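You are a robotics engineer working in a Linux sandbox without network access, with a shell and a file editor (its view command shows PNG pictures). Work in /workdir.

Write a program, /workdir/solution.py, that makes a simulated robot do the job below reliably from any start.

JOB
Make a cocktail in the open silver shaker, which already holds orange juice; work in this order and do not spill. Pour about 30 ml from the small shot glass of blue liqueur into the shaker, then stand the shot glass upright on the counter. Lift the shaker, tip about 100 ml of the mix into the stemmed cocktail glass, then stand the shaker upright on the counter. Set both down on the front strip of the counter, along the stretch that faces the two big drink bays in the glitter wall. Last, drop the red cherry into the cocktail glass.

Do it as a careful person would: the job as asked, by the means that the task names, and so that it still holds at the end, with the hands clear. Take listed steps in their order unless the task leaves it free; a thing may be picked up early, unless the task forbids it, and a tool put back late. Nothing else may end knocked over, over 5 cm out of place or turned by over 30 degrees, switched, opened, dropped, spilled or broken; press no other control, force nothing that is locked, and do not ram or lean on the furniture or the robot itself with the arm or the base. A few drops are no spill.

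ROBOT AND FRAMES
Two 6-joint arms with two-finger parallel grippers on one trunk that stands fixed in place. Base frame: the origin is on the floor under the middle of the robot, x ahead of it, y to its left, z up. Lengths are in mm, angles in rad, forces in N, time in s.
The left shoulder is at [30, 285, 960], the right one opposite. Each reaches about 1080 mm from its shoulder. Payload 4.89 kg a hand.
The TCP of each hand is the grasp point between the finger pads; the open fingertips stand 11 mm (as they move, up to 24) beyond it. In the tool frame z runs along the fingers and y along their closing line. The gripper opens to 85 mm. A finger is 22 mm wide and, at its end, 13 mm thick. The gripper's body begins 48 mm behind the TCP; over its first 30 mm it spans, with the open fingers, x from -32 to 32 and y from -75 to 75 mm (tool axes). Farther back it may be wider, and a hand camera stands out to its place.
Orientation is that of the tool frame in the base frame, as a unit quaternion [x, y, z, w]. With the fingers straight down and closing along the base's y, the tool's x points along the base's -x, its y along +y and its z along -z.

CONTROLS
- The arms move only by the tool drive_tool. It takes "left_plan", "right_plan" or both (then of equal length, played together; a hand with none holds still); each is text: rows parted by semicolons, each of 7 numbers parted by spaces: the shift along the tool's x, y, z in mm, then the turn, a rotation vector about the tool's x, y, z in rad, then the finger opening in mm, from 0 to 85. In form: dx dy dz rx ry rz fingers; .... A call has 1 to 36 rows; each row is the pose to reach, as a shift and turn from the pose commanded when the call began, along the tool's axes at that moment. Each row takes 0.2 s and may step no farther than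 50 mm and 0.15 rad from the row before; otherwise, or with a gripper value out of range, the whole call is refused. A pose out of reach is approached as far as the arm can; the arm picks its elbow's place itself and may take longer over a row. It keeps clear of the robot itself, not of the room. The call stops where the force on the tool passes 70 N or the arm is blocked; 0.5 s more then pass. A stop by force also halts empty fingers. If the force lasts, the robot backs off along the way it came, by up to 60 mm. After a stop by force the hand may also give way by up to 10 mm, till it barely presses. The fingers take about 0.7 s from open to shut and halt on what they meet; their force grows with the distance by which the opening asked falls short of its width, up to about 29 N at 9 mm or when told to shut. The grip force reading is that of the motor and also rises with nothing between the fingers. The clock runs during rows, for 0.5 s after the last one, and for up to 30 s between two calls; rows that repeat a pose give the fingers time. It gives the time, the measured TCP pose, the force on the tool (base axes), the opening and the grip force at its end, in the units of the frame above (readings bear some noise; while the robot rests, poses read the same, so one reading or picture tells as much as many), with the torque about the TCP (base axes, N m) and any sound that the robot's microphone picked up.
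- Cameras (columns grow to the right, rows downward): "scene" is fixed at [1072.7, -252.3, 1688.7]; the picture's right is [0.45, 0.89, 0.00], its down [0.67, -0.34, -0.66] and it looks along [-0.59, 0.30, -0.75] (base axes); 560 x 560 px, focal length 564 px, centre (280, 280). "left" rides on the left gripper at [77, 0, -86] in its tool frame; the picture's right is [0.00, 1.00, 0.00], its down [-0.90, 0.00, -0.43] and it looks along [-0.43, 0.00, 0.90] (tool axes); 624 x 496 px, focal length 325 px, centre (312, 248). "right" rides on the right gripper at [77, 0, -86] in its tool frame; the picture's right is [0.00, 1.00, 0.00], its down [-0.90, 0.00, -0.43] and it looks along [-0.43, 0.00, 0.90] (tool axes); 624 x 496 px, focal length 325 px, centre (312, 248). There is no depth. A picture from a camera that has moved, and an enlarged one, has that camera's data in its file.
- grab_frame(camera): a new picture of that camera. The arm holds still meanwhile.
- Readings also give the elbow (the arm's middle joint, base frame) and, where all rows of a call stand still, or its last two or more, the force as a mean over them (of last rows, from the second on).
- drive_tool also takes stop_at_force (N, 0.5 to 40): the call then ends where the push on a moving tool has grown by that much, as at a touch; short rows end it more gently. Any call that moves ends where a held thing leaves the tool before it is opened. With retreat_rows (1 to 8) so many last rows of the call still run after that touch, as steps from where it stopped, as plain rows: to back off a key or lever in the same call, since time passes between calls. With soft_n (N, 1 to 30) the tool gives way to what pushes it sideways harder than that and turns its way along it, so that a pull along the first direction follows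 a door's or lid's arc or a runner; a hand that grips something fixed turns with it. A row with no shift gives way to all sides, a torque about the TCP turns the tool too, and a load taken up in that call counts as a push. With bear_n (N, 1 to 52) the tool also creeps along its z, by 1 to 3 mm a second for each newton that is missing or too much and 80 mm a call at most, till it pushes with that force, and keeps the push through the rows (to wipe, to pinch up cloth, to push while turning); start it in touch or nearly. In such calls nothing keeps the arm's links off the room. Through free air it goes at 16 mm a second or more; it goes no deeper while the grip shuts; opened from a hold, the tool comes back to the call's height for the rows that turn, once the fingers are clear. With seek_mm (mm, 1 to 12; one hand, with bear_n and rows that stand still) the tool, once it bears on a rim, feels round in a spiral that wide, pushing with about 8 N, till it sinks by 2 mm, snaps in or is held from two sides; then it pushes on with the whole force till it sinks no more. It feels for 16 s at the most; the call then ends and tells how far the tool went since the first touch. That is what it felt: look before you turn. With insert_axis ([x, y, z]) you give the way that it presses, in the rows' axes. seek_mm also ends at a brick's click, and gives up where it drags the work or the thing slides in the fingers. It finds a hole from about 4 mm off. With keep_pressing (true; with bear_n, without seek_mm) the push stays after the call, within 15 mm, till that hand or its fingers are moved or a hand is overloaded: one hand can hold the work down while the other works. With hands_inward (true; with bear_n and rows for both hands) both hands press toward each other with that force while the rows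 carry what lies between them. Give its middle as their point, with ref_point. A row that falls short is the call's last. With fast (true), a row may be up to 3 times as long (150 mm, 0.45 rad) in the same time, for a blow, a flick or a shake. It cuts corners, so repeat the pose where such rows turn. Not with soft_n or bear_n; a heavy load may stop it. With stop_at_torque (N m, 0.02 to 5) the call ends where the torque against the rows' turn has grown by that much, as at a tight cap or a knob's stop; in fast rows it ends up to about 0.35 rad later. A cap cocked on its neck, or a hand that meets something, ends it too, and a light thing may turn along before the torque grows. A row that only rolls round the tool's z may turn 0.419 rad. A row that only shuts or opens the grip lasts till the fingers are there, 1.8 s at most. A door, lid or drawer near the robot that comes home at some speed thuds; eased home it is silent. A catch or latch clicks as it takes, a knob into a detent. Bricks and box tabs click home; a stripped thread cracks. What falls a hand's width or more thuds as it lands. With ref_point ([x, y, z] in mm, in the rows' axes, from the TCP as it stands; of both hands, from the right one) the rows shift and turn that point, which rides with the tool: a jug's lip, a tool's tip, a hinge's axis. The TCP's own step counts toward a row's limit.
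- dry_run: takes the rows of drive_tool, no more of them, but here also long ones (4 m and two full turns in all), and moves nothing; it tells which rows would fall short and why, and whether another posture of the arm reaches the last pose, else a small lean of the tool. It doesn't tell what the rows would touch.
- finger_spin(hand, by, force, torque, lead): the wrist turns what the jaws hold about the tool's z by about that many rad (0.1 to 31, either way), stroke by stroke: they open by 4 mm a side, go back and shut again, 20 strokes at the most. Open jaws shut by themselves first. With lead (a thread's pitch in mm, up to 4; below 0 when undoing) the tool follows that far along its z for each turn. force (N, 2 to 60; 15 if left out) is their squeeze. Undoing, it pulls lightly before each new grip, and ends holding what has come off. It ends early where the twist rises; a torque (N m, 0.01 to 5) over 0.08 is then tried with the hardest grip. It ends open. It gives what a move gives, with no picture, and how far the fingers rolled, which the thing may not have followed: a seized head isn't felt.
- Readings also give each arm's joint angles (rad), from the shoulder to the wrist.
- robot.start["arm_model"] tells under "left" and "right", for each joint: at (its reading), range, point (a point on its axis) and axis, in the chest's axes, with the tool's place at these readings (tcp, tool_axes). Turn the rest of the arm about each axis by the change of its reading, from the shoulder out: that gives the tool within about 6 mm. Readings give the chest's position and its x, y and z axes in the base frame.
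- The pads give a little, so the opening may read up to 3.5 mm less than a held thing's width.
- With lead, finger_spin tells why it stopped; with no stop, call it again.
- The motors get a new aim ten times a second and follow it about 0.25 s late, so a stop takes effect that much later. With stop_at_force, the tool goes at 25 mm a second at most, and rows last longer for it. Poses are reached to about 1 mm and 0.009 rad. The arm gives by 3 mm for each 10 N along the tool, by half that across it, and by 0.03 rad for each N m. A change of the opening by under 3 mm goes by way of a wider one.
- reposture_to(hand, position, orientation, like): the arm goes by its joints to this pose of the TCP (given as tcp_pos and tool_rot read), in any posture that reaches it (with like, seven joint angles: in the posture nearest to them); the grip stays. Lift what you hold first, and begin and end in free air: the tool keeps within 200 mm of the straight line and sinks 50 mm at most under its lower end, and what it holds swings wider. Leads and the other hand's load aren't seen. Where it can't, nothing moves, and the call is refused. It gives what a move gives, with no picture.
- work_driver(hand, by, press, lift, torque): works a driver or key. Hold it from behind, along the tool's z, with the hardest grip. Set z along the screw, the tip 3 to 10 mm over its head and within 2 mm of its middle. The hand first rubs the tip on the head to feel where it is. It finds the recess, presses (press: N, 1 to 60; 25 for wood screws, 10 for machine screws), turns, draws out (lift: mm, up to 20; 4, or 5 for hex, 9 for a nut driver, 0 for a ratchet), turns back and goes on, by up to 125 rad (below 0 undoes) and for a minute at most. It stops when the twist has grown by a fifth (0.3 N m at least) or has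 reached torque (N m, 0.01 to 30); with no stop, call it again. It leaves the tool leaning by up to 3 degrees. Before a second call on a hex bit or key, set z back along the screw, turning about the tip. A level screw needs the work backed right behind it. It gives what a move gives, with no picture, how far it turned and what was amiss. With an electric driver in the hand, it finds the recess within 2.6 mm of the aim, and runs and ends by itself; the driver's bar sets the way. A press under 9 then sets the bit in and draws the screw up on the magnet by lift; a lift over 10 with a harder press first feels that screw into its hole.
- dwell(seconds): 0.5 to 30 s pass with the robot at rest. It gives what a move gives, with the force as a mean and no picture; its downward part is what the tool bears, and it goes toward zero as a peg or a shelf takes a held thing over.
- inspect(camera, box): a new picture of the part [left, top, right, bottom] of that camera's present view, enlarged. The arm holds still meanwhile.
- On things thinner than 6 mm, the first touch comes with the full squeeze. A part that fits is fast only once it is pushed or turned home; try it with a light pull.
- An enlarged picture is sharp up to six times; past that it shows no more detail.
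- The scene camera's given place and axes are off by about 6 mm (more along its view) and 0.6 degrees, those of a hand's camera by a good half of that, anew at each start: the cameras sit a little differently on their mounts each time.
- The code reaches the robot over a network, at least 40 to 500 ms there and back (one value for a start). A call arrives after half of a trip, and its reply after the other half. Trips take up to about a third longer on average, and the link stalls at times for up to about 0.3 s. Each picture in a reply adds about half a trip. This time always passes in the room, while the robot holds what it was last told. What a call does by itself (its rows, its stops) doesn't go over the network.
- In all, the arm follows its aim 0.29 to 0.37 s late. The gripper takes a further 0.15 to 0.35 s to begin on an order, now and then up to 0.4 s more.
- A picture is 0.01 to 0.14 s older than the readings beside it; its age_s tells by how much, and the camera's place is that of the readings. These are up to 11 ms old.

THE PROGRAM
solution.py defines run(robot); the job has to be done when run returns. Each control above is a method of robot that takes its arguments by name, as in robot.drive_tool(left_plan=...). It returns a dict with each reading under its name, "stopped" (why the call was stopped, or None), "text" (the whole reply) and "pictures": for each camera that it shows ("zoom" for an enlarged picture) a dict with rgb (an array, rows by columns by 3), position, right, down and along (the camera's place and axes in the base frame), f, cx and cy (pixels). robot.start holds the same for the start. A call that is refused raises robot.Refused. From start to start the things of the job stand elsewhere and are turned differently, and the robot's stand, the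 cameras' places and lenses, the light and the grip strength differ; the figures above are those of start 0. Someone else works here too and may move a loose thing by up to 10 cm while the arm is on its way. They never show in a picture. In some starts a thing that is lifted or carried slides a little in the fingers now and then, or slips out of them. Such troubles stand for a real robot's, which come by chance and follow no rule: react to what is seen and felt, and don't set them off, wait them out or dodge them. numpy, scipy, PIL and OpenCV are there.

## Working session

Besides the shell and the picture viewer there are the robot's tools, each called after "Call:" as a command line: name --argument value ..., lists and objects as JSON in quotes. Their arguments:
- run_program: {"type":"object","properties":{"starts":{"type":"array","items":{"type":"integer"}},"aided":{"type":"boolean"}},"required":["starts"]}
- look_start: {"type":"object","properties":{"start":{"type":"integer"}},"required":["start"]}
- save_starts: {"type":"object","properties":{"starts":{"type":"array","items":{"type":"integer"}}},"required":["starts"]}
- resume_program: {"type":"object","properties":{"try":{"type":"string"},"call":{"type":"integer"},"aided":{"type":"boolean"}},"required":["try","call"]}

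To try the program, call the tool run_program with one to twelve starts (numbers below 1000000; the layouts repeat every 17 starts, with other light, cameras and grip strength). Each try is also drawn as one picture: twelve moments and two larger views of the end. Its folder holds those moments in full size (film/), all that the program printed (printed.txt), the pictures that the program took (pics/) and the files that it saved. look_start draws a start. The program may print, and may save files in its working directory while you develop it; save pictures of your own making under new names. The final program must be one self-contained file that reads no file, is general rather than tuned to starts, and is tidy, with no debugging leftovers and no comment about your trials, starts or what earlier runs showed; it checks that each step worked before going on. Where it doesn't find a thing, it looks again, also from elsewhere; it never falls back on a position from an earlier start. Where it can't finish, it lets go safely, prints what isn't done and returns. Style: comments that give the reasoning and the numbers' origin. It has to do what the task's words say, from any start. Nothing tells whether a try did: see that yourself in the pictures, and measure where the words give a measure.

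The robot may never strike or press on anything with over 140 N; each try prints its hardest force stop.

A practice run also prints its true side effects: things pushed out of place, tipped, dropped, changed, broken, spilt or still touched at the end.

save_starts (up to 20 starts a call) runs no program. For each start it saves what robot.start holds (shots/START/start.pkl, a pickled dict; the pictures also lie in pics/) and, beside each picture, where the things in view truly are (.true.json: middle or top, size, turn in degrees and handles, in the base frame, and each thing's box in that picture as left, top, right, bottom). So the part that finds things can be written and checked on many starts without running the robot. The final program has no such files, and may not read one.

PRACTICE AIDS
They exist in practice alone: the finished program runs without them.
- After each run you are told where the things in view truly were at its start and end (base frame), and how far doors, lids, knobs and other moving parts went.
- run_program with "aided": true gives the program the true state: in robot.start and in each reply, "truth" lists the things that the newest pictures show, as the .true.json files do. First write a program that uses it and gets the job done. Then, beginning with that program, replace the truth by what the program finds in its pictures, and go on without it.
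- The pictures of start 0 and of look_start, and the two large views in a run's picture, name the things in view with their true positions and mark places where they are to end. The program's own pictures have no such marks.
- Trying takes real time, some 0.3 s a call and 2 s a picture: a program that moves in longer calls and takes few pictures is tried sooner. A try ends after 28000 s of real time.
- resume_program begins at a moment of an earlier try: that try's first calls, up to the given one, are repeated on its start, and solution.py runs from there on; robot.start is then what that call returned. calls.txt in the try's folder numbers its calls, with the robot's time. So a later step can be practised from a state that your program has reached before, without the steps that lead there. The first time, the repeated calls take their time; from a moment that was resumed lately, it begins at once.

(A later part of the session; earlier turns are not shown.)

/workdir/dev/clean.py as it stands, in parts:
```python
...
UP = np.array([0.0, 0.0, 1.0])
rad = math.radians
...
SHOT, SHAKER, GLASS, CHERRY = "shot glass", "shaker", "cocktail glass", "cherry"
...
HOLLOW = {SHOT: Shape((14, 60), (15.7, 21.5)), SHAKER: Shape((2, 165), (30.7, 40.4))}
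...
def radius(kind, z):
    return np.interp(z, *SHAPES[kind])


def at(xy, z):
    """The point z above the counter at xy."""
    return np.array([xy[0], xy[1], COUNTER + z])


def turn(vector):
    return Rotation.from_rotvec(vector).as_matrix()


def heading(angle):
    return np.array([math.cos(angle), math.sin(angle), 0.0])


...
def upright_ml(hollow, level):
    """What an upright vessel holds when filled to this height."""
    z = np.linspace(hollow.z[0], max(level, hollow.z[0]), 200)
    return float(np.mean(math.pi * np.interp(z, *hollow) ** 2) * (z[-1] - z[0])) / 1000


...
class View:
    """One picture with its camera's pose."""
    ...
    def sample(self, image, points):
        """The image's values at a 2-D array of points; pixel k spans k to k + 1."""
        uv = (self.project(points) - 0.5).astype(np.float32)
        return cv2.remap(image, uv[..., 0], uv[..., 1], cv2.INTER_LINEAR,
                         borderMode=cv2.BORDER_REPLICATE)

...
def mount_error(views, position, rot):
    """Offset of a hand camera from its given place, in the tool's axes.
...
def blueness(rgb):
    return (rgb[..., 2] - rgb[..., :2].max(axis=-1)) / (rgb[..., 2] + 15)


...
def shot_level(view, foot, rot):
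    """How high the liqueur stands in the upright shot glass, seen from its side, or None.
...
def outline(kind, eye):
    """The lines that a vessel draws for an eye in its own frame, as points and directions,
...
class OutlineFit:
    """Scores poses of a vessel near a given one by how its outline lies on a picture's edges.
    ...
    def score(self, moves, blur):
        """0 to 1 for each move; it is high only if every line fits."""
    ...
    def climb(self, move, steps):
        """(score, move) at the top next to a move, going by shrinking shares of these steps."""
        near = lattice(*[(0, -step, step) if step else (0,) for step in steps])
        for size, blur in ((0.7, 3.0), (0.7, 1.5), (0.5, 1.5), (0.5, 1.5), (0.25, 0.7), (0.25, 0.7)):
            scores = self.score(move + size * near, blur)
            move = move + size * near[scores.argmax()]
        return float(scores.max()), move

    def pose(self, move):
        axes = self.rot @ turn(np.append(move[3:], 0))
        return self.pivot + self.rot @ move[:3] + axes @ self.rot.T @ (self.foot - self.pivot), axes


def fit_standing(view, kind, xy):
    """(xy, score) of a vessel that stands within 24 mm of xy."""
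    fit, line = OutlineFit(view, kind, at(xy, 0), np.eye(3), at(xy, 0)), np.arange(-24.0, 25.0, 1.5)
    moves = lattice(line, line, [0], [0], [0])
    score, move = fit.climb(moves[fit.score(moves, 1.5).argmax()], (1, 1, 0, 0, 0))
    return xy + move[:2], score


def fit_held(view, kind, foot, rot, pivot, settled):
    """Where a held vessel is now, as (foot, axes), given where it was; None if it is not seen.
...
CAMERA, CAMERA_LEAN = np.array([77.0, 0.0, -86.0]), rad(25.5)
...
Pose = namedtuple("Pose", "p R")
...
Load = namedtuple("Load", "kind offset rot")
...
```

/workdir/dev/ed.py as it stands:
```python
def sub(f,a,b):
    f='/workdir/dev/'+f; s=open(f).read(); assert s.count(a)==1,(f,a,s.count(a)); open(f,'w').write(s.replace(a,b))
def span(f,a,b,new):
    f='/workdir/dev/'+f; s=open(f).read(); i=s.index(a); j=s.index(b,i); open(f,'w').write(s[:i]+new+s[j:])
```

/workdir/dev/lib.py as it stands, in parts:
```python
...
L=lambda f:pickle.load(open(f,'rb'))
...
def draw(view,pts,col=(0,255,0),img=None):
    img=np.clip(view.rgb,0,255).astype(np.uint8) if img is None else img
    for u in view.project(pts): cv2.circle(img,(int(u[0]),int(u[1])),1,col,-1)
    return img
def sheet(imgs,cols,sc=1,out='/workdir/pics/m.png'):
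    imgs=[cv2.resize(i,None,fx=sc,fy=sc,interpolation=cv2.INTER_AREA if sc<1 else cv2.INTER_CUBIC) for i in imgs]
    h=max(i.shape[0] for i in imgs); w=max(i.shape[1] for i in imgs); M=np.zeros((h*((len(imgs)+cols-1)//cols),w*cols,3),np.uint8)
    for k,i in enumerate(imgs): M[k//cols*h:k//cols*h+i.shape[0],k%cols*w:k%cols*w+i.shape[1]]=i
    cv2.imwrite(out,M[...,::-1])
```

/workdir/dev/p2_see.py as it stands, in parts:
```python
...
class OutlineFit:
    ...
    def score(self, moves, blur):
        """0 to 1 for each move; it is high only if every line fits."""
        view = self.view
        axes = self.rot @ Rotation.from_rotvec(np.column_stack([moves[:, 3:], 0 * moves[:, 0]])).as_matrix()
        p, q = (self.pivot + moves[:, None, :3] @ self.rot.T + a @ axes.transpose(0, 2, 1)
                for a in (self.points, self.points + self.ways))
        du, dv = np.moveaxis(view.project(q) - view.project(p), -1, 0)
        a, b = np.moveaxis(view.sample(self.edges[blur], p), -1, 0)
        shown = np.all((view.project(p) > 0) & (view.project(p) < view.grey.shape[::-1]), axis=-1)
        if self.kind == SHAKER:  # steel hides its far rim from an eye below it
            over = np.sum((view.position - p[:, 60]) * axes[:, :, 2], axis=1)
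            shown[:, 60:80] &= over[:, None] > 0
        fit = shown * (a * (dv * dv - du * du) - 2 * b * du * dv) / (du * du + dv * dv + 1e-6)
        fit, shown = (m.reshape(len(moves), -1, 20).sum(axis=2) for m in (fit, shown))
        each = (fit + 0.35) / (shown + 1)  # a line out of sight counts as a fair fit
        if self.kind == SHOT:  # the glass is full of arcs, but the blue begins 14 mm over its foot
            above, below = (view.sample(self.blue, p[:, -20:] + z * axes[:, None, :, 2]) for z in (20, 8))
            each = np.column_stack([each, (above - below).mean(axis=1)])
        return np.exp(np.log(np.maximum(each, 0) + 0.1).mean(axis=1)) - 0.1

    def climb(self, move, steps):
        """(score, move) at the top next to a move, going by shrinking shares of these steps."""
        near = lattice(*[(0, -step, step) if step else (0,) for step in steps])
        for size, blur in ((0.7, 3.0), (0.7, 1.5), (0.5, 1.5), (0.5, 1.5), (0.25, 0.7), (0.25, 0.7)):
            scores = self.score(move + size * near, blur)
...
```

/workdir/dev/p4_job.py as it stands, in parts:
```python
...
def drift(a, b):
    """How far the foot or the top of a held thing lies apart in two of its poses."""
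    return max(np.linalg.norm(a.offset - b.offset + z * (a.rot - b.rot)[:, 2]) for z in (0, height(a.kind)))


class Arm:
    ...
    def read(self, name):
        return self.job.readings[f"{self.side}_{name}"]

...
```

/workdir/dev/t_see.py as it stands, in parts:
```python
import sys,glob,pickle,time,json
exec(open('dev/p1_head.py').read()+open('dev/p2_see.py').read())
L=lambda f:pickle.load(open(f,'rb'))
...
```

View /workdir/pics/m.png

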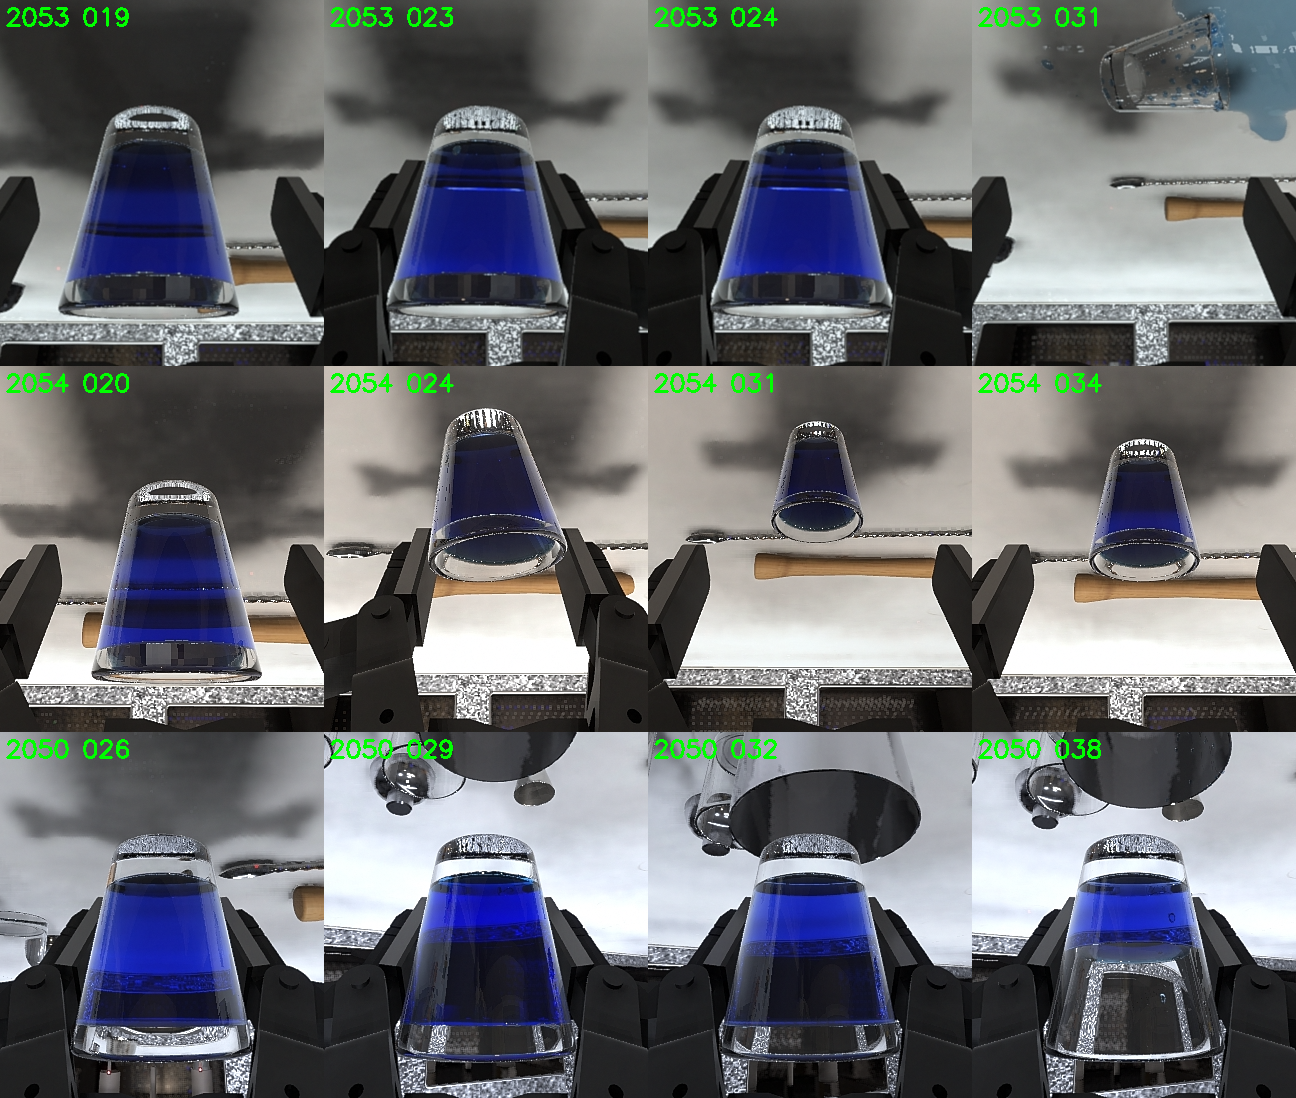

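```bash
cd /workdir && cat > dev/t_shot.py <<'E'
"""Collect the upright held shot glass pictures of clean runs, with a fitted pose."""
exec(open('/workdir/dev/lib.py').read())
from multiprocessing import Pool
def pic(f):
    j=json.load(open(f[:-3]+'json')); j['rgb']=cv2.imread(f)[...,::-1]; return j
def toolpose(j):
    c,n=math.cos(CAMERA_LEAN),math.sin(CAMERA_LEAN); d,a=np.array(j['down']),np.array(j['along'])
    R=np.column_stack([-c*d-n*a,j['right'],-n*d+c*a]); return Pose(np.array(j['position'])-R@CAMERA,R)
def one(run):
    fs=sorted(glob.glob(run+'/pics/*.png'),key=lambda f:int(os.path.basename(f).split('_')[0]))
    out=[]; P=[(f,pic(f)) for f in fs[3:34]]
    for side in('left','right'):
        S=[(f,j) for f,j in P if f.endswith(side+'.png')]
        held=[]
        for k,(f,j) in enumerate(S[3:]):
            p,R=toolpose(j); pitch=math.degrees(math.asin(-R[2,2]))
            if R[2,0]<0 and 40<pitch<82 and p[2]>880 and (np.asarray(j['rgb'])[400:440,200:215].mean()<70) and blueness(j['rgb'][240:300,290:335].astype(float)).max()>.3: held.append((f,j,p,R))
        if len(held)<4: continue
        V=[View(j) for f,j in S[:3]]; m=mount_error(V,*toolpose(S[0][1]))
        for f,j,p,R in held:
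            v=View(j,R@m); az=math.atan2(R[1,2],R[0,2]); rot=turn(az*UP); foot=p-33*UP
            fit=fit_held(v,SHOT,foot,rot,p+23*UP,False)
            if fit: out.append((f,m,*fit))
    return out
if __name__=='__main__':
    cv2.setNumThreads(1)
    runs=sorted(sum((glob.glob('/workdir/runs/'+a) for a in sys.argv[1:]),[]))
    with Pool(2) as Q: res=Q.map(one,runs,1)
    old=L('/tmp/shots.pkl') if os.path.exists('/tmp/shots.pkl') else {}
    old.update(zip(runs,res)); pickle.dump(old,open('/tmp/shots.pkl','wb'))
    for run,r in zip(runs,res):
        l=[]
        for f,m,foot,rot in r:
            j=pic(f); z=shot_level(View(j,toolpose(j).R@m),foot,rot); l.append(f"{os.path.basename(f)[:3]}:{upright_ml(HOLLOW[SHOT],z) if z else -1:.0f}")
        print(run[14:],' '.join(l))
E
time OMP_NUM_THREADS=1 python3 dev/t_shot.py '02[234]_*'
```

```text
022_start299 025:41 026:41 029:40 032:40 039:9 042:9
022_start301 024:40 025:40 029:40 032:40 039:11 042:10
022_start303 023:41 025:40 028:32 031:40 038:11 041:11
022_start304 023:40 024:40 027:40 030:40 037:10 040:10
022_start305 024:40 025:40 029:40 032:40 040:10 043:10
022_start307 023:41 024:41 027:41 030:41 037:10 040:10
022_start309 023:40 024:40 028:40 031:40 038:10 041:9
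022_start311 023:41 024:41 027:49 030:41 037:10 040:10
022_start313 024:40 025:40 028:35 031:41 038:11 041:10
022_start315 024:40 025:40 029:40 032:40 039:9 042:9
022_start317 024:40 025:41 031:41 034:41 041:11 045:11
022_start319 024:40 025:40 029:40 032:40 039:8 042:9
023_start1003 023:40 024:40 027:37 030:40 037:11 040:11
023_start1004 024:40 025:41 028:33 031:40 038:10 041:10
023_start1005 024:40 025:40 029:34 032:35 039:9 042:9
023_start1006 024:41 025:40 028:49 031:41 038:10 041:10
023_start1007 023:39 024:39 027:39 030:40 037:10 040:9
023_start1008 023:41 024:41 027:40 030:40 037:11 040:11
023_start1009 023:41 024:41 027:41 030:41 037:9 040:9
023_start1011 023:40 024:40 039:22 040:22 044:22 047:22 054:10 057:9
023_start1013 023:41 025:41 028:24 031:41 038:11 041:11
023_start1015 024:41 025:40 029:49 032:40 039:11 042:11
023_start1017 023:39 025:39 028:41 031:39 038:6 041:3
023_start1019 024:40 025:40 029:40 032:40 039:9 042:8
024_start1011 023:40 024:40 027:40 030:40 037:9 040:8
024_start2040 023:41 024:41 027:34 030:41 037:11 040:11
024_start2042 023:40 024:40 027:49 030:40 037:10 040:10
024_start2044 023:41 024:41 027:34 030:40 037:10 040:10
024_start2046 023:41 024:41 027:31 030:36 037:11 040:11
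024_start2047 025:40 026:40 029:41 032:34 039:12 042:13
024_start2048 023:40 024:40 027:40 030:40 037:8 040:7
024_start2050 025:49 026:49 029:49 032:27 038:14 041:14
024_start2052 024:41 025:41 029:40 032:40 039:10 042:10
024_start2053 
024_start2054 024:40 040:41 041:41 044:31 047:42 054:10 057:10
024_start2056 023:40 024:40 027:40 030:40 037:9 040:9
real	3m37.797s
user	6m45.886s
sys	0m8.731s
```

```bash
cd /workdir && cat > dev/t_un.py <<'E'
exec(open('/workdir/dev/t_shot.py').read().split("if __name__")[0])
S=L('/tmp/shots.pkl')
def unroll(view,foot,rot,z=np.arange(8.,64,.25),step=1):
    toward = rot.T @ (view.position - foot)
    fan = np.array([heading(math.atan2(toward[1], toward[0]) + a) for a in np.radians(np.arange(-64, 65, step))])
    out = (radius(SHOT, z) - 2)[:, None, None] * fan
    slant = out @ rot[2] / rot[2, 2]
    return view.sample(view.rgb, foot + (out + (z[:, None] - slant)[..., None] * UP) @ rot.T)
def get(key):
    run,n=key.split(':'); f,m,foot,rot=next(r for k,v in S.items() if k.endswith(run) for r in v if os.path.basename(r[0]).startswith(n)); j=pic(f); return View(j,toolpose(j).R@m),foot,rot
if __name__=='__main__':
    imgs=[]
    for key in sys.argv[1:]:
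        v,foot,rot=get(key); u=unroll(v,foot,rot); z=shot_level(v,foot,rot)
        i=np.hstack([np.clip(u*1.2,0,255),np.repeat(np.clip(blueness(u[:,::2]),0,1)[...,None]*255,3,2)]).astype(np.uint8)[::-1].copy()
        if z: cv2.line(i,(0,int((64-z)*4)),(20,int((64-z)*4)),(255,0,0),2)
        cv2.line(i,(110,int((64-53.3)*4)),(129,int((64-53.3)*4)),(0,255,0),1)
        cv2.putText(i,key[-8:],(2,218),0,.5,(0,200,0),1); imgs.append(i)
    sheet(imgs,6,1.1)
E
python3 dev/t_un.py start2050:026 start2050:032 start2050:038 start303:028 start311:027 start313:028 start1005:029 start1005:032 start1013:028 start1015:029 start2040:027 start2046:027 start2046:031 start2047:032 start2054:044 start299:026 start2047:039 start1017:041
```

```text
Traceback (most recent call last):
  File "/workdir/dev/t_un.py", line 14, in <module>
    v,foot,rot=get(key); u=unroll(v,foot,rot); z=shot_level(v,foot,rot)
               ~~~^^^^^
  File "/workdir/dev/t_un.py", line 10, in get
    run,n=key.split(':'); f,m,foot,rot=next(r for k,v in S.items() if k.endswith(run) for r in v if os.path.basename(r[0]).startswith(n)); j=pic(f); return View(j,toolpose(j).R@m),foot,rot
                                       ~~~~^^^^^^^^^^^^^^^^^^^^^^^^^^^^^^^^^^^^^^^^^^^^^^^^^^^^^^^^^^^^^^^^^^^^^^^^^^^^^^^^^^^^^^^^^^^^^^
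StopIteration
```

View /workdir/pics/m.png

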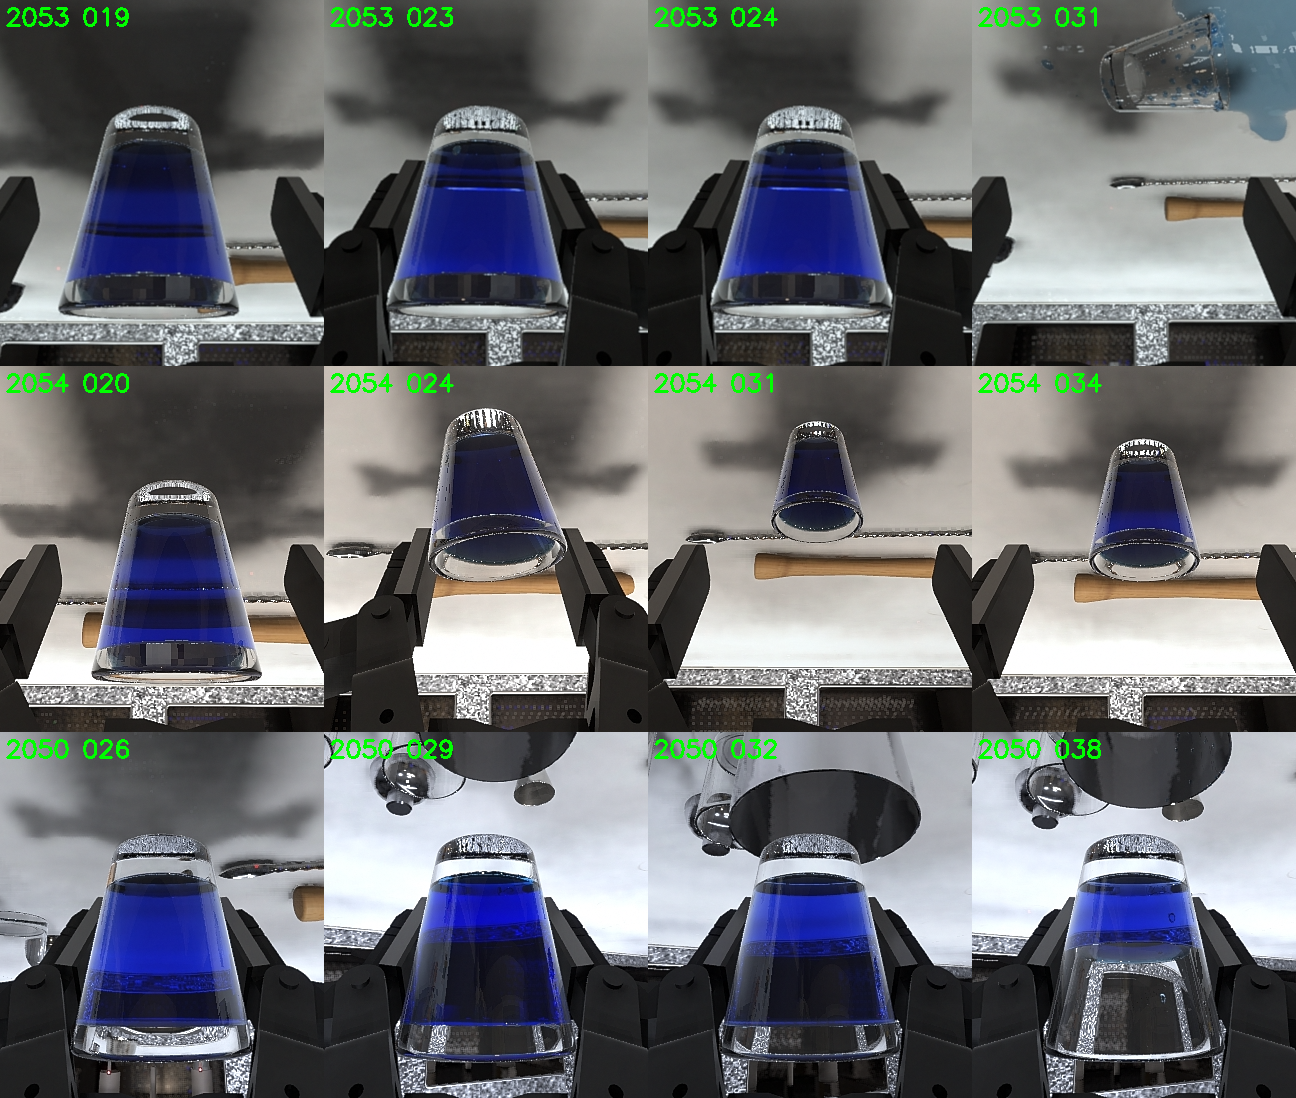

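```bash
cd /workdir && python3 - <<'E'
import pickle,os
S=pickle.load(open('/tmp/shots.pkl','rb')); print(len(S),list(S)[:2]); k=[k for k in S if k.endswith('2050')]; print(k,[r[0][-30:] for r in S[k[0]]])
E
sed -i 's/^        v,foot,rot=get(key);/        print(key,end=" "); v,foot,rot=get(key);/' dev/t_un.py; python3 dev/t_un.py start2050:026 start2050:032 start2050:038 start303:028 start311:027 start313:028 start1005:029 start1005:032 start1013:028 start1015:029 start2040:027 start2046:027 start2046:031 start2047:032 start2054:044 start299:026 start2047:039 start1017:041 2>&1 | head -2
```

```text
36 ['/workdir/runs/022_start299', '/workdir/runs/022_start301']
['/workdir/runs/024_start2050'] ['24_start2050/pics/025_left.png', '24_start2050/pics/026_left.png', '24_start2050/pics/029_left.png', '24_start2050/pics/032_left.png', '24_start2050/pics/038_left.png', '24_start2050/pics/041_left.png']
start2050:026 start2050:032 start2050:038 start303:028 start311:027 start313:028 start1005:029 start1005:032 start1013:028 start1015:029 start2040:027 start2046:027 start2046:031 Traceback (most recent call last):
  File "/workdir/dev/t_un.py", line 14, in <module>
```

```bash
cd /workdir && python3 dev/t_un.py start2050:026 start2050:032 start2050:038 start303:028 start311:027 start313:028 start1005:029 start1005:032 start1013:028 start1015:029 start2040:027 start2046:027 start2046:030 start2047:032 start2054:044 start299:026 start2047:039 start1017:041 >/dev/null
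```

```text
(no output)
```

View /workdir/pics/m.png

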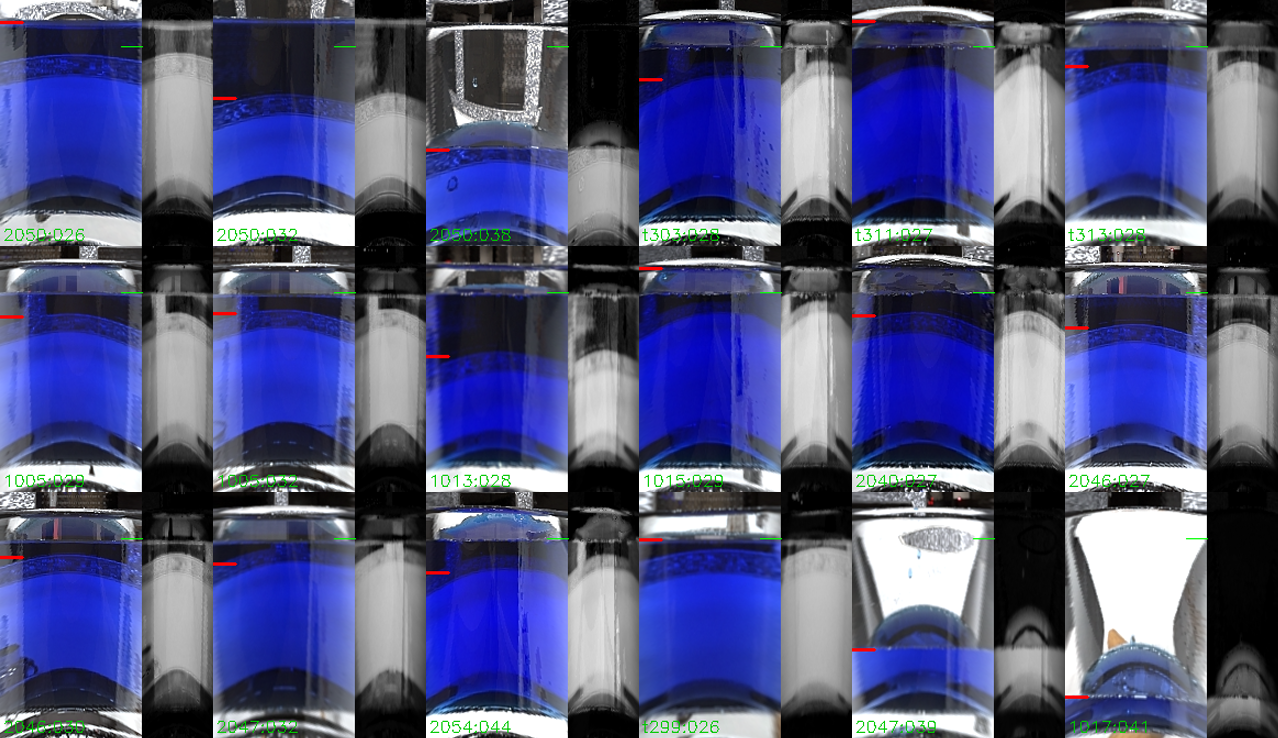

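```bash
cd /workdir && cat > dev/t_f.py <<'E'
exec(open('/workdir/dev/t_un.py').read().split("if __name__")[0])
run='/workdir/runs/024_start2050'; m=S[run][0][1]
fs=sorted(glob.glob(run+'/pics/*.png'),key=lambda f:int(os.path.basename(f).split('_')[0]))
j=pic(fs[11]); p,R=toolpose(j); v=View(j,R@m); xy,sc=fit_standing(v,SHOT,np.array([805.,190])); print(fs[11][-12:],m,p,xy,sc)
az=math.atan2(R[1,2],R[0,2]); load=Load(SHOT,R.T@(at(xy,0)-p),R.T@turn(az*UP)); print('level standing',shot_level(v,at(xy,0),turn(az*UP)))
ol=lambda v,foot,rot:foot+outline(SHOT,rot.T@(v.position-foot))[0][::2]@rot.T
imgs=[draw(v,ol(v,at(xy,0),turn(az*UP)),(255,0,0))[190:,180:444]]
for f in fs[12:18]:
    j=pic(f); p,R=toolpose(j); v=View(j,R@m); foot,rot=p+R@load.offset,R@load.rot; piv=p+23*rot[:,2]
    fit=OutlineFit(v,SHOT,foot,rot,piv); s0,m0=fit.climb(np.zeros(5),(1.5,.6,1,rad(1),0)); r=fit_held(v,SHOT,foot,rot,piv,False)
    f2=OutlineFit(v,SHOT,*r,r[0]); 
    print(f[-12:],'zero %.2f'%fit.score(np.zeros((1,5)),.7)[0],'stay %.2f'%s0,m0[:3],'won %.2f'%f2.score(np.zeros((1,5)),.7)[0],rot.T@(r[0]-foot),np.degrees(Rotation.from_matrix(rot.T@r[1]).as_rotvec()),'level nominal',shot_level(v,foot,rot),'fit',shot_level(v,*r))
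    i=draw(v,ol(v,foot,rot),(255,0,0)); draw(v,ol(v,*r),(0,255,0),i); imgs.append(i[190:,180:444])
sheet([imgs[k] for k in(0,1,5)],3,1.6)
print([(z,round(upright_ml(HOLLOW[SHOT],z),1)) for z in range(20,60,4)])
E
python3 dev/t_f.py
```

```text
Traceback (most recent call last):
  File "/workdir/dev/t_f.py", line 1, in <module>
    exec(open('/workdir/dev/t_un.py').read().split("if __name__")[0])
    ~~~~^^^^^^^^^^^^^^^^^^^^^^^^^^^^^^^^^^^^^^^^^^^^^^^^^^^^^^^^^^^^^
  File "<string>", line 1
    exec(open('/workdir/dev/t_shot.py').read().split("
                                                     ^
SyntaxError: unterminated string literal (detected at line 1)
```

View /workdir/pics/m.png

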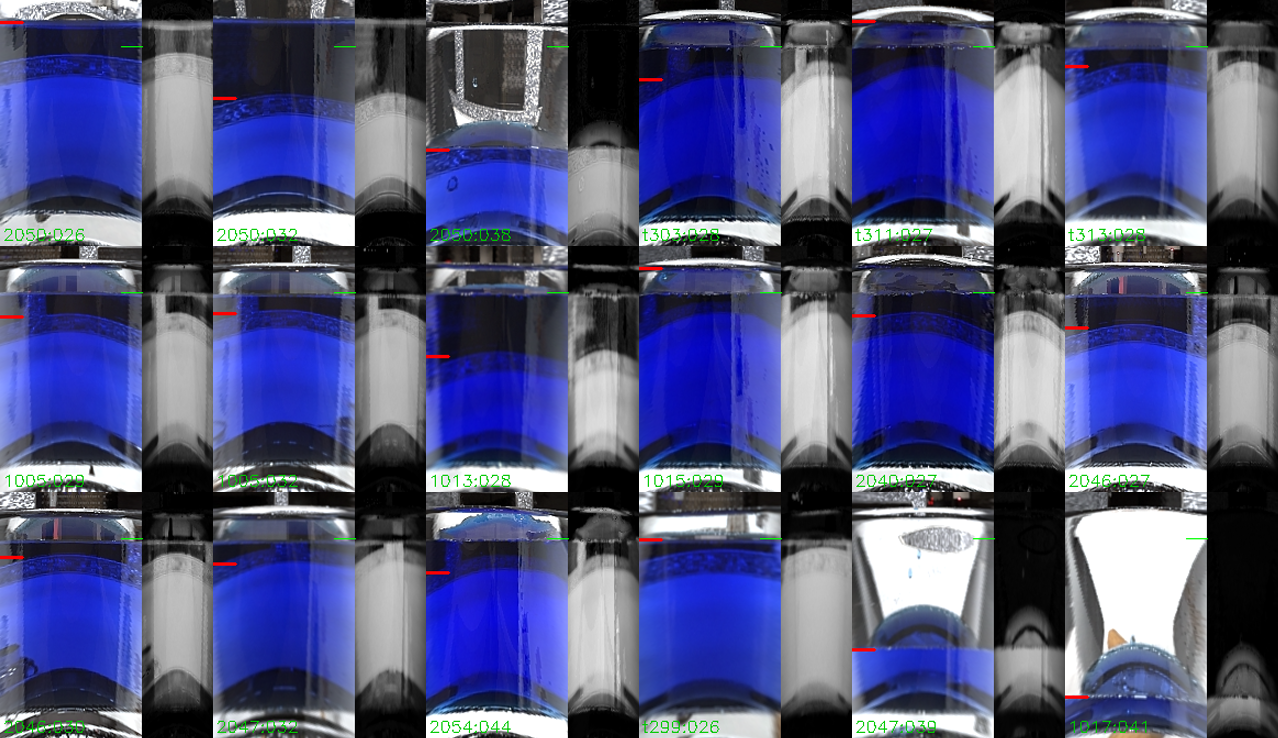

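```bash
cd /workdir && sed -i '1s/.*/exec(open("\/workdir\/dev\/t_un.py").read().rsplit("if __name__",1)[0])/' dev/t_f.py && python3 dev/t_f.py
```

```text
020_left.png [ 1.4 -0.1  2.7] [806.9 189.6 852.4] [817.2 190. ] 0.5606228836381665
level standing 53.25
025_left.png zero 0.31 stay 0.50 [-4.3 -1.3  0.9] won 0.71 [-7.9 -1.6 -6.1] [ 0. -0.  0.] level nominal 52.75 fit 59.25
026_left.png zero 0.32 stay 0.56 [-4.3 -1.7  0.8] won 0.70 [-7.2 -1.1 -6.1] [-0. -0. -0.] level nominal 53.25 fit 59.0
029_left.png zero 0.19 stay 0.31 [-4.3  1.3  0.4] won 0.76 [-8.1 -1.3 -6.6] [ 0.7  0.  -0. ] level nominal 53.5 fit 59.25
032_left.png zero 0.21 stay 0.37 [-4.   1.7  0. ] won 0.74 [-6.6 -3.2 -6.6] [-1. -0.  0.] level nominal 53.25 fit 41.75
038_left.png zero 0.23 stay 0.39 [-4.3 -0.3  0. ] won 0.70 [-6.3 -2.7  1.5] [-1.6 -5.  -0. ] level nominal 29.25 fit 30.0
041_left.png zero 0.37 stay 0.50 [-4.3 -1.1  0.8] won 0.50 [-4.4  0.9  0.9] [ 2.1 -0.  -0. ] level nominal 29.5 fit 29.5
[(20, 4.9), (24, 8.4), (28, 12.1), (32, 16.1), (36, 20.2), (40, 24.6), (44, 29.3), (48, 34.2), (52, 39.3), (56, 44.7)]
```

```bash
cd /workdir && python3 - <<'E'
exec(open("/workdir/dev/t_un.py").read().rsplit("if __name__",1)[0])
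for run in ('024_start2050','022_start299','023_start1013'):
    fs=sorted(glob.glob(f'runs/{run}/pics/*.png'),key=lambda f:int(os.path.basename(f).split('_')[0]))
    print(run,[(f[-12:-9],toolpose(pic(f)).p) for f in fs[9:13]],S['/workdir/runs/'+run][0][1])
E
sed -n 14,20p runs/024_start2050/calls.txt | tr '\n' ' '
```

```text
024_start2050 [('015', array([754.7, 195.8, 920. ])), ('017', array([773.7, 193.9, 892.8])), ('020', array([806.9, 189.6, 852.4])), ('025', array([812.4, 189.1, 892.1]))] [ 1.4 -0.1  2.7]
022_start299 [('015', array([754.3, 196.9, 919.4])), ('017', array([774.7, 193.9, 893.2])), ('020', array([807.2, 189.7, 851.6])), ('025', array([805. , 189.9, 892.2]))] [ 2.2  1.5 -4.9]
023_start1013 [('015', array([754.8, 197.5, 919.2])), ('017', array([775.5, 192.7, 893.2])), ('020', array([806.9, 190.1, 852.4])), ('023', array([806. , 190.2, 892.5]))] [-2.2  0.1 -0.3]
14 24.4 s grab_frame 15 27.9 s drive_tool 16 28.0 s grab_frame 17 29.6 s drive_tool 18 32.1 s drive_tool 19 33.9 s drive_tool 20 34.0 s grab_frame 
```

View /workdir/pics/m.png

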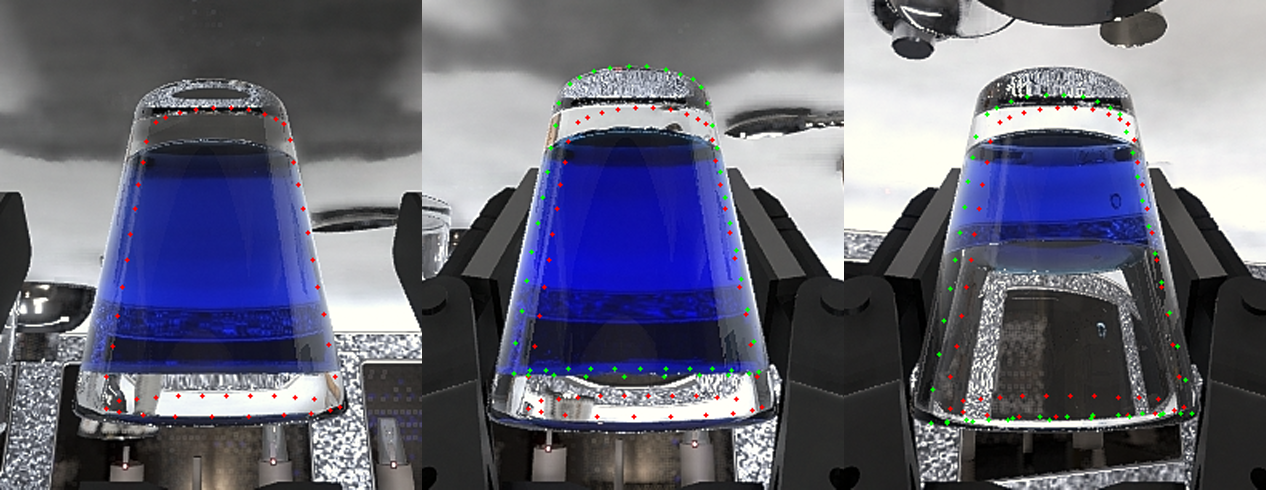

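```bash
cd /workdir && ls shots | tr '\n' ' '; ls shots/0 shots/0/pics; cat > dev/t_set.py <<'E'
"""Shot glass pictures of whole runs, with the true place: /tmp/set.pkl"""
exec(open('/workdir/dev/t_shot.py').read().rsplit("if __name__",1)[0])
def true_xy(n):
    for f in glob.glob(f'/workdir/shots/{n%17}/**/*.true.json',recursive=True):
        t=json.load(open(f)); t=t if isinstance(t,list) else t.get('things',t)
        for o in t:
            if o['name']=='shot glass': return np.array(o['centre'][:2])
def one(run):
    n=int(run.split('start')[1]); xy=true_xy(n)
    fs=sorted(glob.glob(run+'/pics/*.png'),key=lambda f:int(os.path.basename(f).split('_')[0]))
    P=[(f,pic(f)) for f in fs[:30] if 'scene' not in f and 'zoom' not in f]
    side=P[8][0].split('_')[-1]; Q=[(f,j) for f,j in P if f.endswith(side)]
    sv=Q[:4 if side=='left.png' else 3]; m=mount_error([View(j) for f,j in sv[::-1]],*toolpose(sv[-1][1]))
    Q=Q[4:]; z=[toolpose(j).p[2] for f,j in Q]; k=next(i for i,h in enumerate(z) if h<858)
    if xy is None: xy=toolpose(Q[k][1]).p[:2]
    p,R=toolpose(Q[k+1][1]); rot=turn(math.atan2(R[1,2],R[0,2])*UP); off=R.T@(at(xy,0)-(p-[0,0,p[2]-z[k]])); off[1]=0
    return dict(run=run[14:],m=m,xy=xy,stand=[f for f,j in Q[k-2:k+1]],held=[f for f,j in Q[k+1:k+7]],load=(SHOT,off,R.T@rot))
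if __name__=='__main__':
    cv2.setNumThreads(1)
    with Pool(2) as Q: res=Q.map(one,sorted(glob.glob('/workdir/runs/02[0-9]_*')),1)
    pickle.dump(res,open('/tmp/set.pkl','wb')); print(len(res))
E
OMP_NUM_THREADS=1 python3 dev/t_set.py
cat > dev/t_st.py <<'E'
exec(open('/workdir/dev/t_shot.py').read().rsplit("if __name__",1)[0])
def view(f,m,w=85):
    j=pic(f); p,R=toolpose(j); v=View(j,R@m); return v,p,R
def one(d):
    out=[]
    for f in d['stand']:
        v,p,R=view(f,d['m']); xy,s=fit_standing(v,SHOT,d['xy']+[1,-1]); z=shot_level(v,at(d['xy'],0),np.eye(3)); out.append((*(xy-d['xy']),s,upright_ml(HOLLOW[SHOT],z) if z else -1))
    return out
if __name__=='__main__':
    cv2.setNumThreads(1); D=L('/tmp/set.pkl')
    with Pool(2) as Q: res=np.array(Q.map(one,D,1))
    e=np.hypot(res[...,0],res[...,1]); print('median',np.median(e,0),'p90',np.percentile(e,90,0),'score min',np.round(100*res[...,2].min(0)),'med',np.round(100*np.median(res[...,2],0)),'ml',np.percentile(res[...,3],(0,10,50,90,100),0).T)
    for d,r,x in zip(D,res,e):
        if x.max()>4.5: print(d['run'],r[:,:2].tolist() and np.round(r[:,:2]).astype(int).tolist(),np.round(100*r[:,2]))
E
OMP_NUM_THREADS=1 python3 dev/t_st.py
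```

```text
0 1 10 11 12 13 14 15 16 2 3 4 5 6 7 8 9 shots/0:
pics
start.pkl

shots/0/pics:
000_left.json
000_left.png
000_left.true.json
000_right.json
000_right.png
000_right.true.json
000_scene.json
000_scene.png
000_scene.true.jsonmultiprocessing.pool.RemoteTraceback: 
"""
Traceback (most recent call last):
  File "/workdir/dev/t_set.py", line 12, in one
    side=P[8][0].split('_')[-1]; Q=[(f,j) for f,j in P if f.endswith(side)]
         ~^^^
IndexError: list index out of range
"""

The above exception was the direct cause of the following exception:

Traceback (most recent call last):
  File "/workdir/dev/t_set.py", line 20, in <module>
    with Pool(2) as Q: res=Q.map(one,sorted(glob.glob('/workdir/runs/02[0-9]_*')),1)
                           ~~~~~^^^^^^^^^^^^^^^^^^^^^^^^^^^^^^^^^^^^^^^^^^^^^^^^^^^^
IndexError: list index out of range
Traceback (most recent call last):
  File "/workdir/dev/t_st.py", line 10, in <module>
    cv2.setNumThreads(1); D=L('/tmp/set.pkl')
                            ~^^^^^^^^^^^^^^^^
  File "<string>", line 4, in <lambda>
FileNotFoundError: [Errno 2] No such file or directory: '/tmp/set.pkl'
```

```bash
cd /workdir && sed -i "s#sorted(glob.glob('/workdir/runs/02\[0-9\]_\*'))#[r for r in sorted(glob.glob('/workdir/runs/0[12][0-9]_*')) if r[14:17]>='016' and len(glob.glob(r+'/pics/*.png'))>14]#" dev/t_set.py && OMP_NUM_THREADS=1 python3 dev/t_set.py 2>&1 | tail -3 && OMP_NUM_THREADS=1 python3 dev/t_st.py 2>&1 | tail -22
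```

```text
48
median [1.  0.7 0.9] p90 [2.  1.4 1.6] score min [63. 70. 56.] med [71. 76. 79.] ml [[37.4 37.9 38.8 39.7 40. ]
 [37.7 38.  39.  39.7 40.3]
 [38.7 39.  39.3 39.8 40.3]]
022_start299 [[0, 0], [-1, -1], [7, -2]] [74. 77. 63.]
024_start2050 [[-1, 0], [0, 0], [10, -2]] [71. 70. 56.]
```

```bash
cd /workdir && cat > dev/t_hl.py <<'E'
exec(open('/workdir/dev/t_shot.py').read().rsplit("if __name__",1)[0])
def one(d,shift=float(os.environ.get('SH',0))):
    load=Load(*d['load']); load=load._replace(offset=load.offset+shift*load.rot[:,0]); g=load; out=[]
    for f in d['held']:
        j=pic(f); p,R=toolpose(j)
        if np.asarray(j['rgb'])[400:440,200:215].mean()>75 or len(out)>1 and 'drop' in out[-1]: break
        v=View(j,R@d['m']); fit=fit_held(v,SHOT,p+R@load.offset,R@load.rot,p+23*R@load.rot[:,2],load is not g)
        if not fit: out.append('None'); continue
        load=Load(SHOT,R.T@(fit[0]-p),R.T@fit[1]); z=shot_level(v,*fit); t=Load(*d['load'])
        out.append((round(drift(load,t)),round(upright_ml(HOLLOW[SHOT],z)) if z else -1)); keep.append((f,d['m'],*fit))
    return out,keep[-len(out):]
keep=[]
if __name__=='__main__':
    cv2.setNumThreads(1); D=L('/tmp/set.pkl')
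    with Pool(2) as Q: res=Q.map(one,D,1)
    if not os.environ.get('SH'): pickle.dump({d['run']:r[1] for d,r in zip(D,res)},open('/tmp/shots.pkl','wb'))
    for d,(r,_) in zip(D,res):
        if len(r)<6 or 'None' in r or max(a for a,b in r)>5 or any(abs(b-40)>2 for a,b in r[:4]) or any(abs(b-10)>2 for a,b in r[4:]): print(d['run'][9:],' '.join('%s/%s'%x if x!='None' else x for x in r),end=' | ')
E
python3 - <<'E'
exec(open('/workdir/dev/ed.py').read())
span('p2_see.py',"        if self.kind == SHOT:  # the glass is full of arcs","        return np.exp(np.log(np.maximum(each",'''        if self.kind == SHOT:
            # The glass is full of lines, inner ones too. But the blue begins 14 mm over its foot,
            # stays within its sides, and ends 6 mm or more under its rim.
            up, sides = axes[:, None, :, 2], p[:, :40]
            outward = np.repeat([1, -1], 20)[:, None] * (p[:, :1] - p[:, 20:21]) / (2 * radius(SHOT, 0))
            above, below, beside, brim = (view.sample(self.blue, points).mean(axis=1) for points in (
                p[:, -20:] + 17 * up, p[:, -20:] + 10 * up, sides + 2 * outward, (sides - 3 * outward)[:, 19::20]))
            each = np.column_stack([each, above - below, 1 - 2 * beside, 1 - brim])
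''')
E
OMP_NUM_THREADS=1 python3 dev/t_st.py 2>&1 | tail -22; time OMP_NUM_THREADS=1 python3 dev/t_hl.py
```

```text
median [0.8 0.7 0.8] p90 [1.6 1.6 1.3] score min [65. 70. 57.] med [73. 77. 81.] ml [[37.4 37.9 38.8 39.7 40. ]
 [37.7 38.  39.  39.7 40.3]
 [38.7 39.  39.3 39.8 40.3]]
024_start2050 [[0, 0], [0, 0], [6, -2]] [72. 71. 57.]
204 1/40 1/40 8/48 8/41 8/11 8/11 | 206 1/40 2/40 2/49 2/40 2/11 2/11 | 210 1/40 1/40 1/37 1/40 1/10 1/10 | 217 2/41 2/40 2/34 2/41 2/11 2/10 | 220 2/40 2/40 5/47 4/40 8/11 8/11 | 222 1/39 3/48 3/40 3/40 3/16 7/16 | 224 3/41 3/40 3/49 3/41 3/10 3/10 | 303 1/41 2/40 2/32 2/41 2/11 2/11 | 311 2/40 2/41 3/49 3/40 8/11 8/11 | 313 1/40 1/40 1/35 1/40 1/10 1/10 | 1003 2/40 2/40 2/37 2/40 2/11 2/11 | 1004 2/40 2/40 2/33 2/40 2/10 2/10 | 1005 1/40 1/40 2/33 2/35 2/9 1/9 | 1006 1/41 1/40 1/49 1/41 1/10 1/10 | 1011 1/40 1/40 | 1015 1/40 1/40 1/49 1/41 1/12 1/11 | 1017 1/39 1/39 6/39 6/37 9/7 10/6 | 1011 1/40 1/40 1/40 1/40 2/9 7/8 | 2040 1/40 1/41 1/35 1/41 1/12 1/11 | 2042 1/40 1/40 1/49 1/41 1/10 1/10 | 2044 2/41 2/40 2/34 2/41 2/10 2/10 | 2046 1/41 2/41 2/32 2/36 2/12 1/11 | 2050 1/41 1/41 1/41 1/41 1/18 1/18 | 2053 2/40 2/40 | 2054 36/40 | 
real	4m40.492s
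user	8m18.376s
sys	0m10.420s
```

```bash
cd /workdir && grep -h -o "shot_ml [0-9.]*" runs/021_start222/log.txt | tr '\n' ' '; for r in runs/021_*; do echo -n "${r#runs/021_start}:" $(grep -h -o "# shot_ml [0-9.]*" $r/log.txt | cut -c11-) "; "; done; echo; cat > dev/t_lv.py <<'E'
exec(open('/workdir/dev/t_shot.py').read().rsplit("if __name__",1)[0])
S=L('/tmp/shots.pkl')
z=np.arange(16.0,60.0,.25)
if not os.path.exists('/tmp/unr.pkl'):
    U=[]
    for run,r in S.items():
        for k,(f,m,foot,rot) in enumerate(r):
            j=pic(f); view=View(j,toolpose(j).R@m); toward = rot.T @ (view.position - foot)
            fan = np.array([heading(math.atan2(toward[1], toward[0]) + a) for a in np.radians(np.arange(-64, 65, 4))])
            out = (radius(SHOT, z) - 2)[:, None, None] * fan; slant = out @ rot[2] / rot[2, 2]
            U.append((run[9:]+':%d'%k,k<4,view.sample(view.rgb, foot + (out + (z[:, None] - slant)[..., None] * UP) @ rot.T)))
    pickle.dump(U,open('/tmp/unr.pkl','wb'))
U=L('/tmp/unr.pkl')
def base(rgb,thr=.15):
    blue = np.clip(blueness(rgb), 0, 1); k = np.r_[np.ones(6), 0, -np.ones(6)] / 6
    fade = ndimage.correlate1d(blue, k, axis=0); edge = np.abs(ndimage.correlate1d(np.log(rgb + 20), k, axis=0)).max(axis=2)
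    return blue,(np.clip(fade, -0.3, 0.3) + np.minimum(edge, 0.4) * (np.roll(blue, 6, axis=0) > thr)).mean(axis=1)
def test(name,fn):
    bad=[]; marg=[]; low=[]
    for key,full,rgb in U:
        s=fn(rgb); ml=upright_ml(HOLLOW[SHOT],z[s.argmax()]); ok=abs(ml-40)<2.5 if full else 4<ml<19.5
        if not ok: bad.append(f'{key}={ml:.0f}')
        else: marg.append(s.max()-s[abs(z-z[s.argmax()])>2.5].max()); low.append(s.max())
    print(name,len(bad),'margin p0,2,10',np.round(100*np.percentile(marg,(0,2,10))),'min',round(float(min(low)),2),bad[:7])
def var(thr,w,n,top=57):
    def fn(rgb):
        blue,s=base(rgb,thr); side=np.clip(blue[:,np.r_[0:n,33-n:33]],0,.4).mean(axis=1)
        above=np.array([side[i+6:i+18].mean() if i+8<len(z) else 0 for i in range(len(z))])
        return np.where(z<top,s-w*above,-1)
    return fn
print(len(U))
for thr in(.15,.08):
    for w,n in((0,4),(.5,4),(1,4),(1,8),(1.5,4)): test((thr,w,n),var(thr,w,n))
E
rm -f /tmp/unr.pkl; python3 dev/t_lv.py
```

```text
shot_ml 47.5 shot_ml 16.3 204: 40.3 10.9 ; 206: 40.3 10.7 ; 208: 39.7 10.0 ; 210: 40.3 9.5 ; 212: 40.0 9.1 ; 215: 41.0 10.7 ; 217: 40.6 10.4 ; 220: 39.7 11.9 ; 222: 47.5 16.3 ; 224: 40.0 10.4 ; 228: 40.3 10.2 ; 230: 40.0 11.2 ; 
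275
(0.15, 0, 4) 17 margin p0,2,10 [ 0.  3. 16.] min 0.39 ['206:2=36', '210:2=37', '217:2=34', '303:2=32', '311:2=34', '313:2=35', '1003:2=37']
(0.15, 0.5, 4) 7 margin p0,2,10 [ 1.  6. 20.] min 0.27 ['206:2=36', '303:2=32', '1003:2=37', '1005:2=33', '1017:3=37', '2042:2=37', '2046:3=36']
(0.15, 1, 4) 3 margin p0,2,10 [ 2. 12. 25.] min 0.24 ['206:2=36', '1017:3=37', '2046:3=36']
(0.15, 1, 8) 7 margin p0,2,10 [ 1.  8. 22.] min 0.17 ['206:2=36', '220:2=46', '303:2=32', '1003:2=37', '1017:3=37', '2042:2=37', '2046:3=36']
(0.15, 1.5, 4) 2 margin p0,2,10 [ 0. 13. 31.] min 0.22 ['206:2=36', '1017:3=37']
(0.08, 0, 4) 11 margin p0,2,10 [ 1.  5. 14.] min 0.36 ['206:2=36', '217:2=35', '303:2=32', '311:2=34', '313:2=35', '1003:2=37', '1004:2=33']
(0.08, 0.5, 4) 3 margin p0,2,10 [ 3.  7. 19.] min 0.29 ['206:2=36', '303:2=32', '2046:3=36']
(0.08, 1, 4) 0 margin p0,2,10 [ 0. 11. 26.] min 0.28 []
(0.08, 1, 8) 2 margin p0,2,10 [ 1.  7. 22.] min 0.19 ['220:2=46', '303:2=32']
(0.08, 1.5, 4) 1 margin p0,2,10 [ 7. 17. 31.] min 0.26 ['220:2=46']
```

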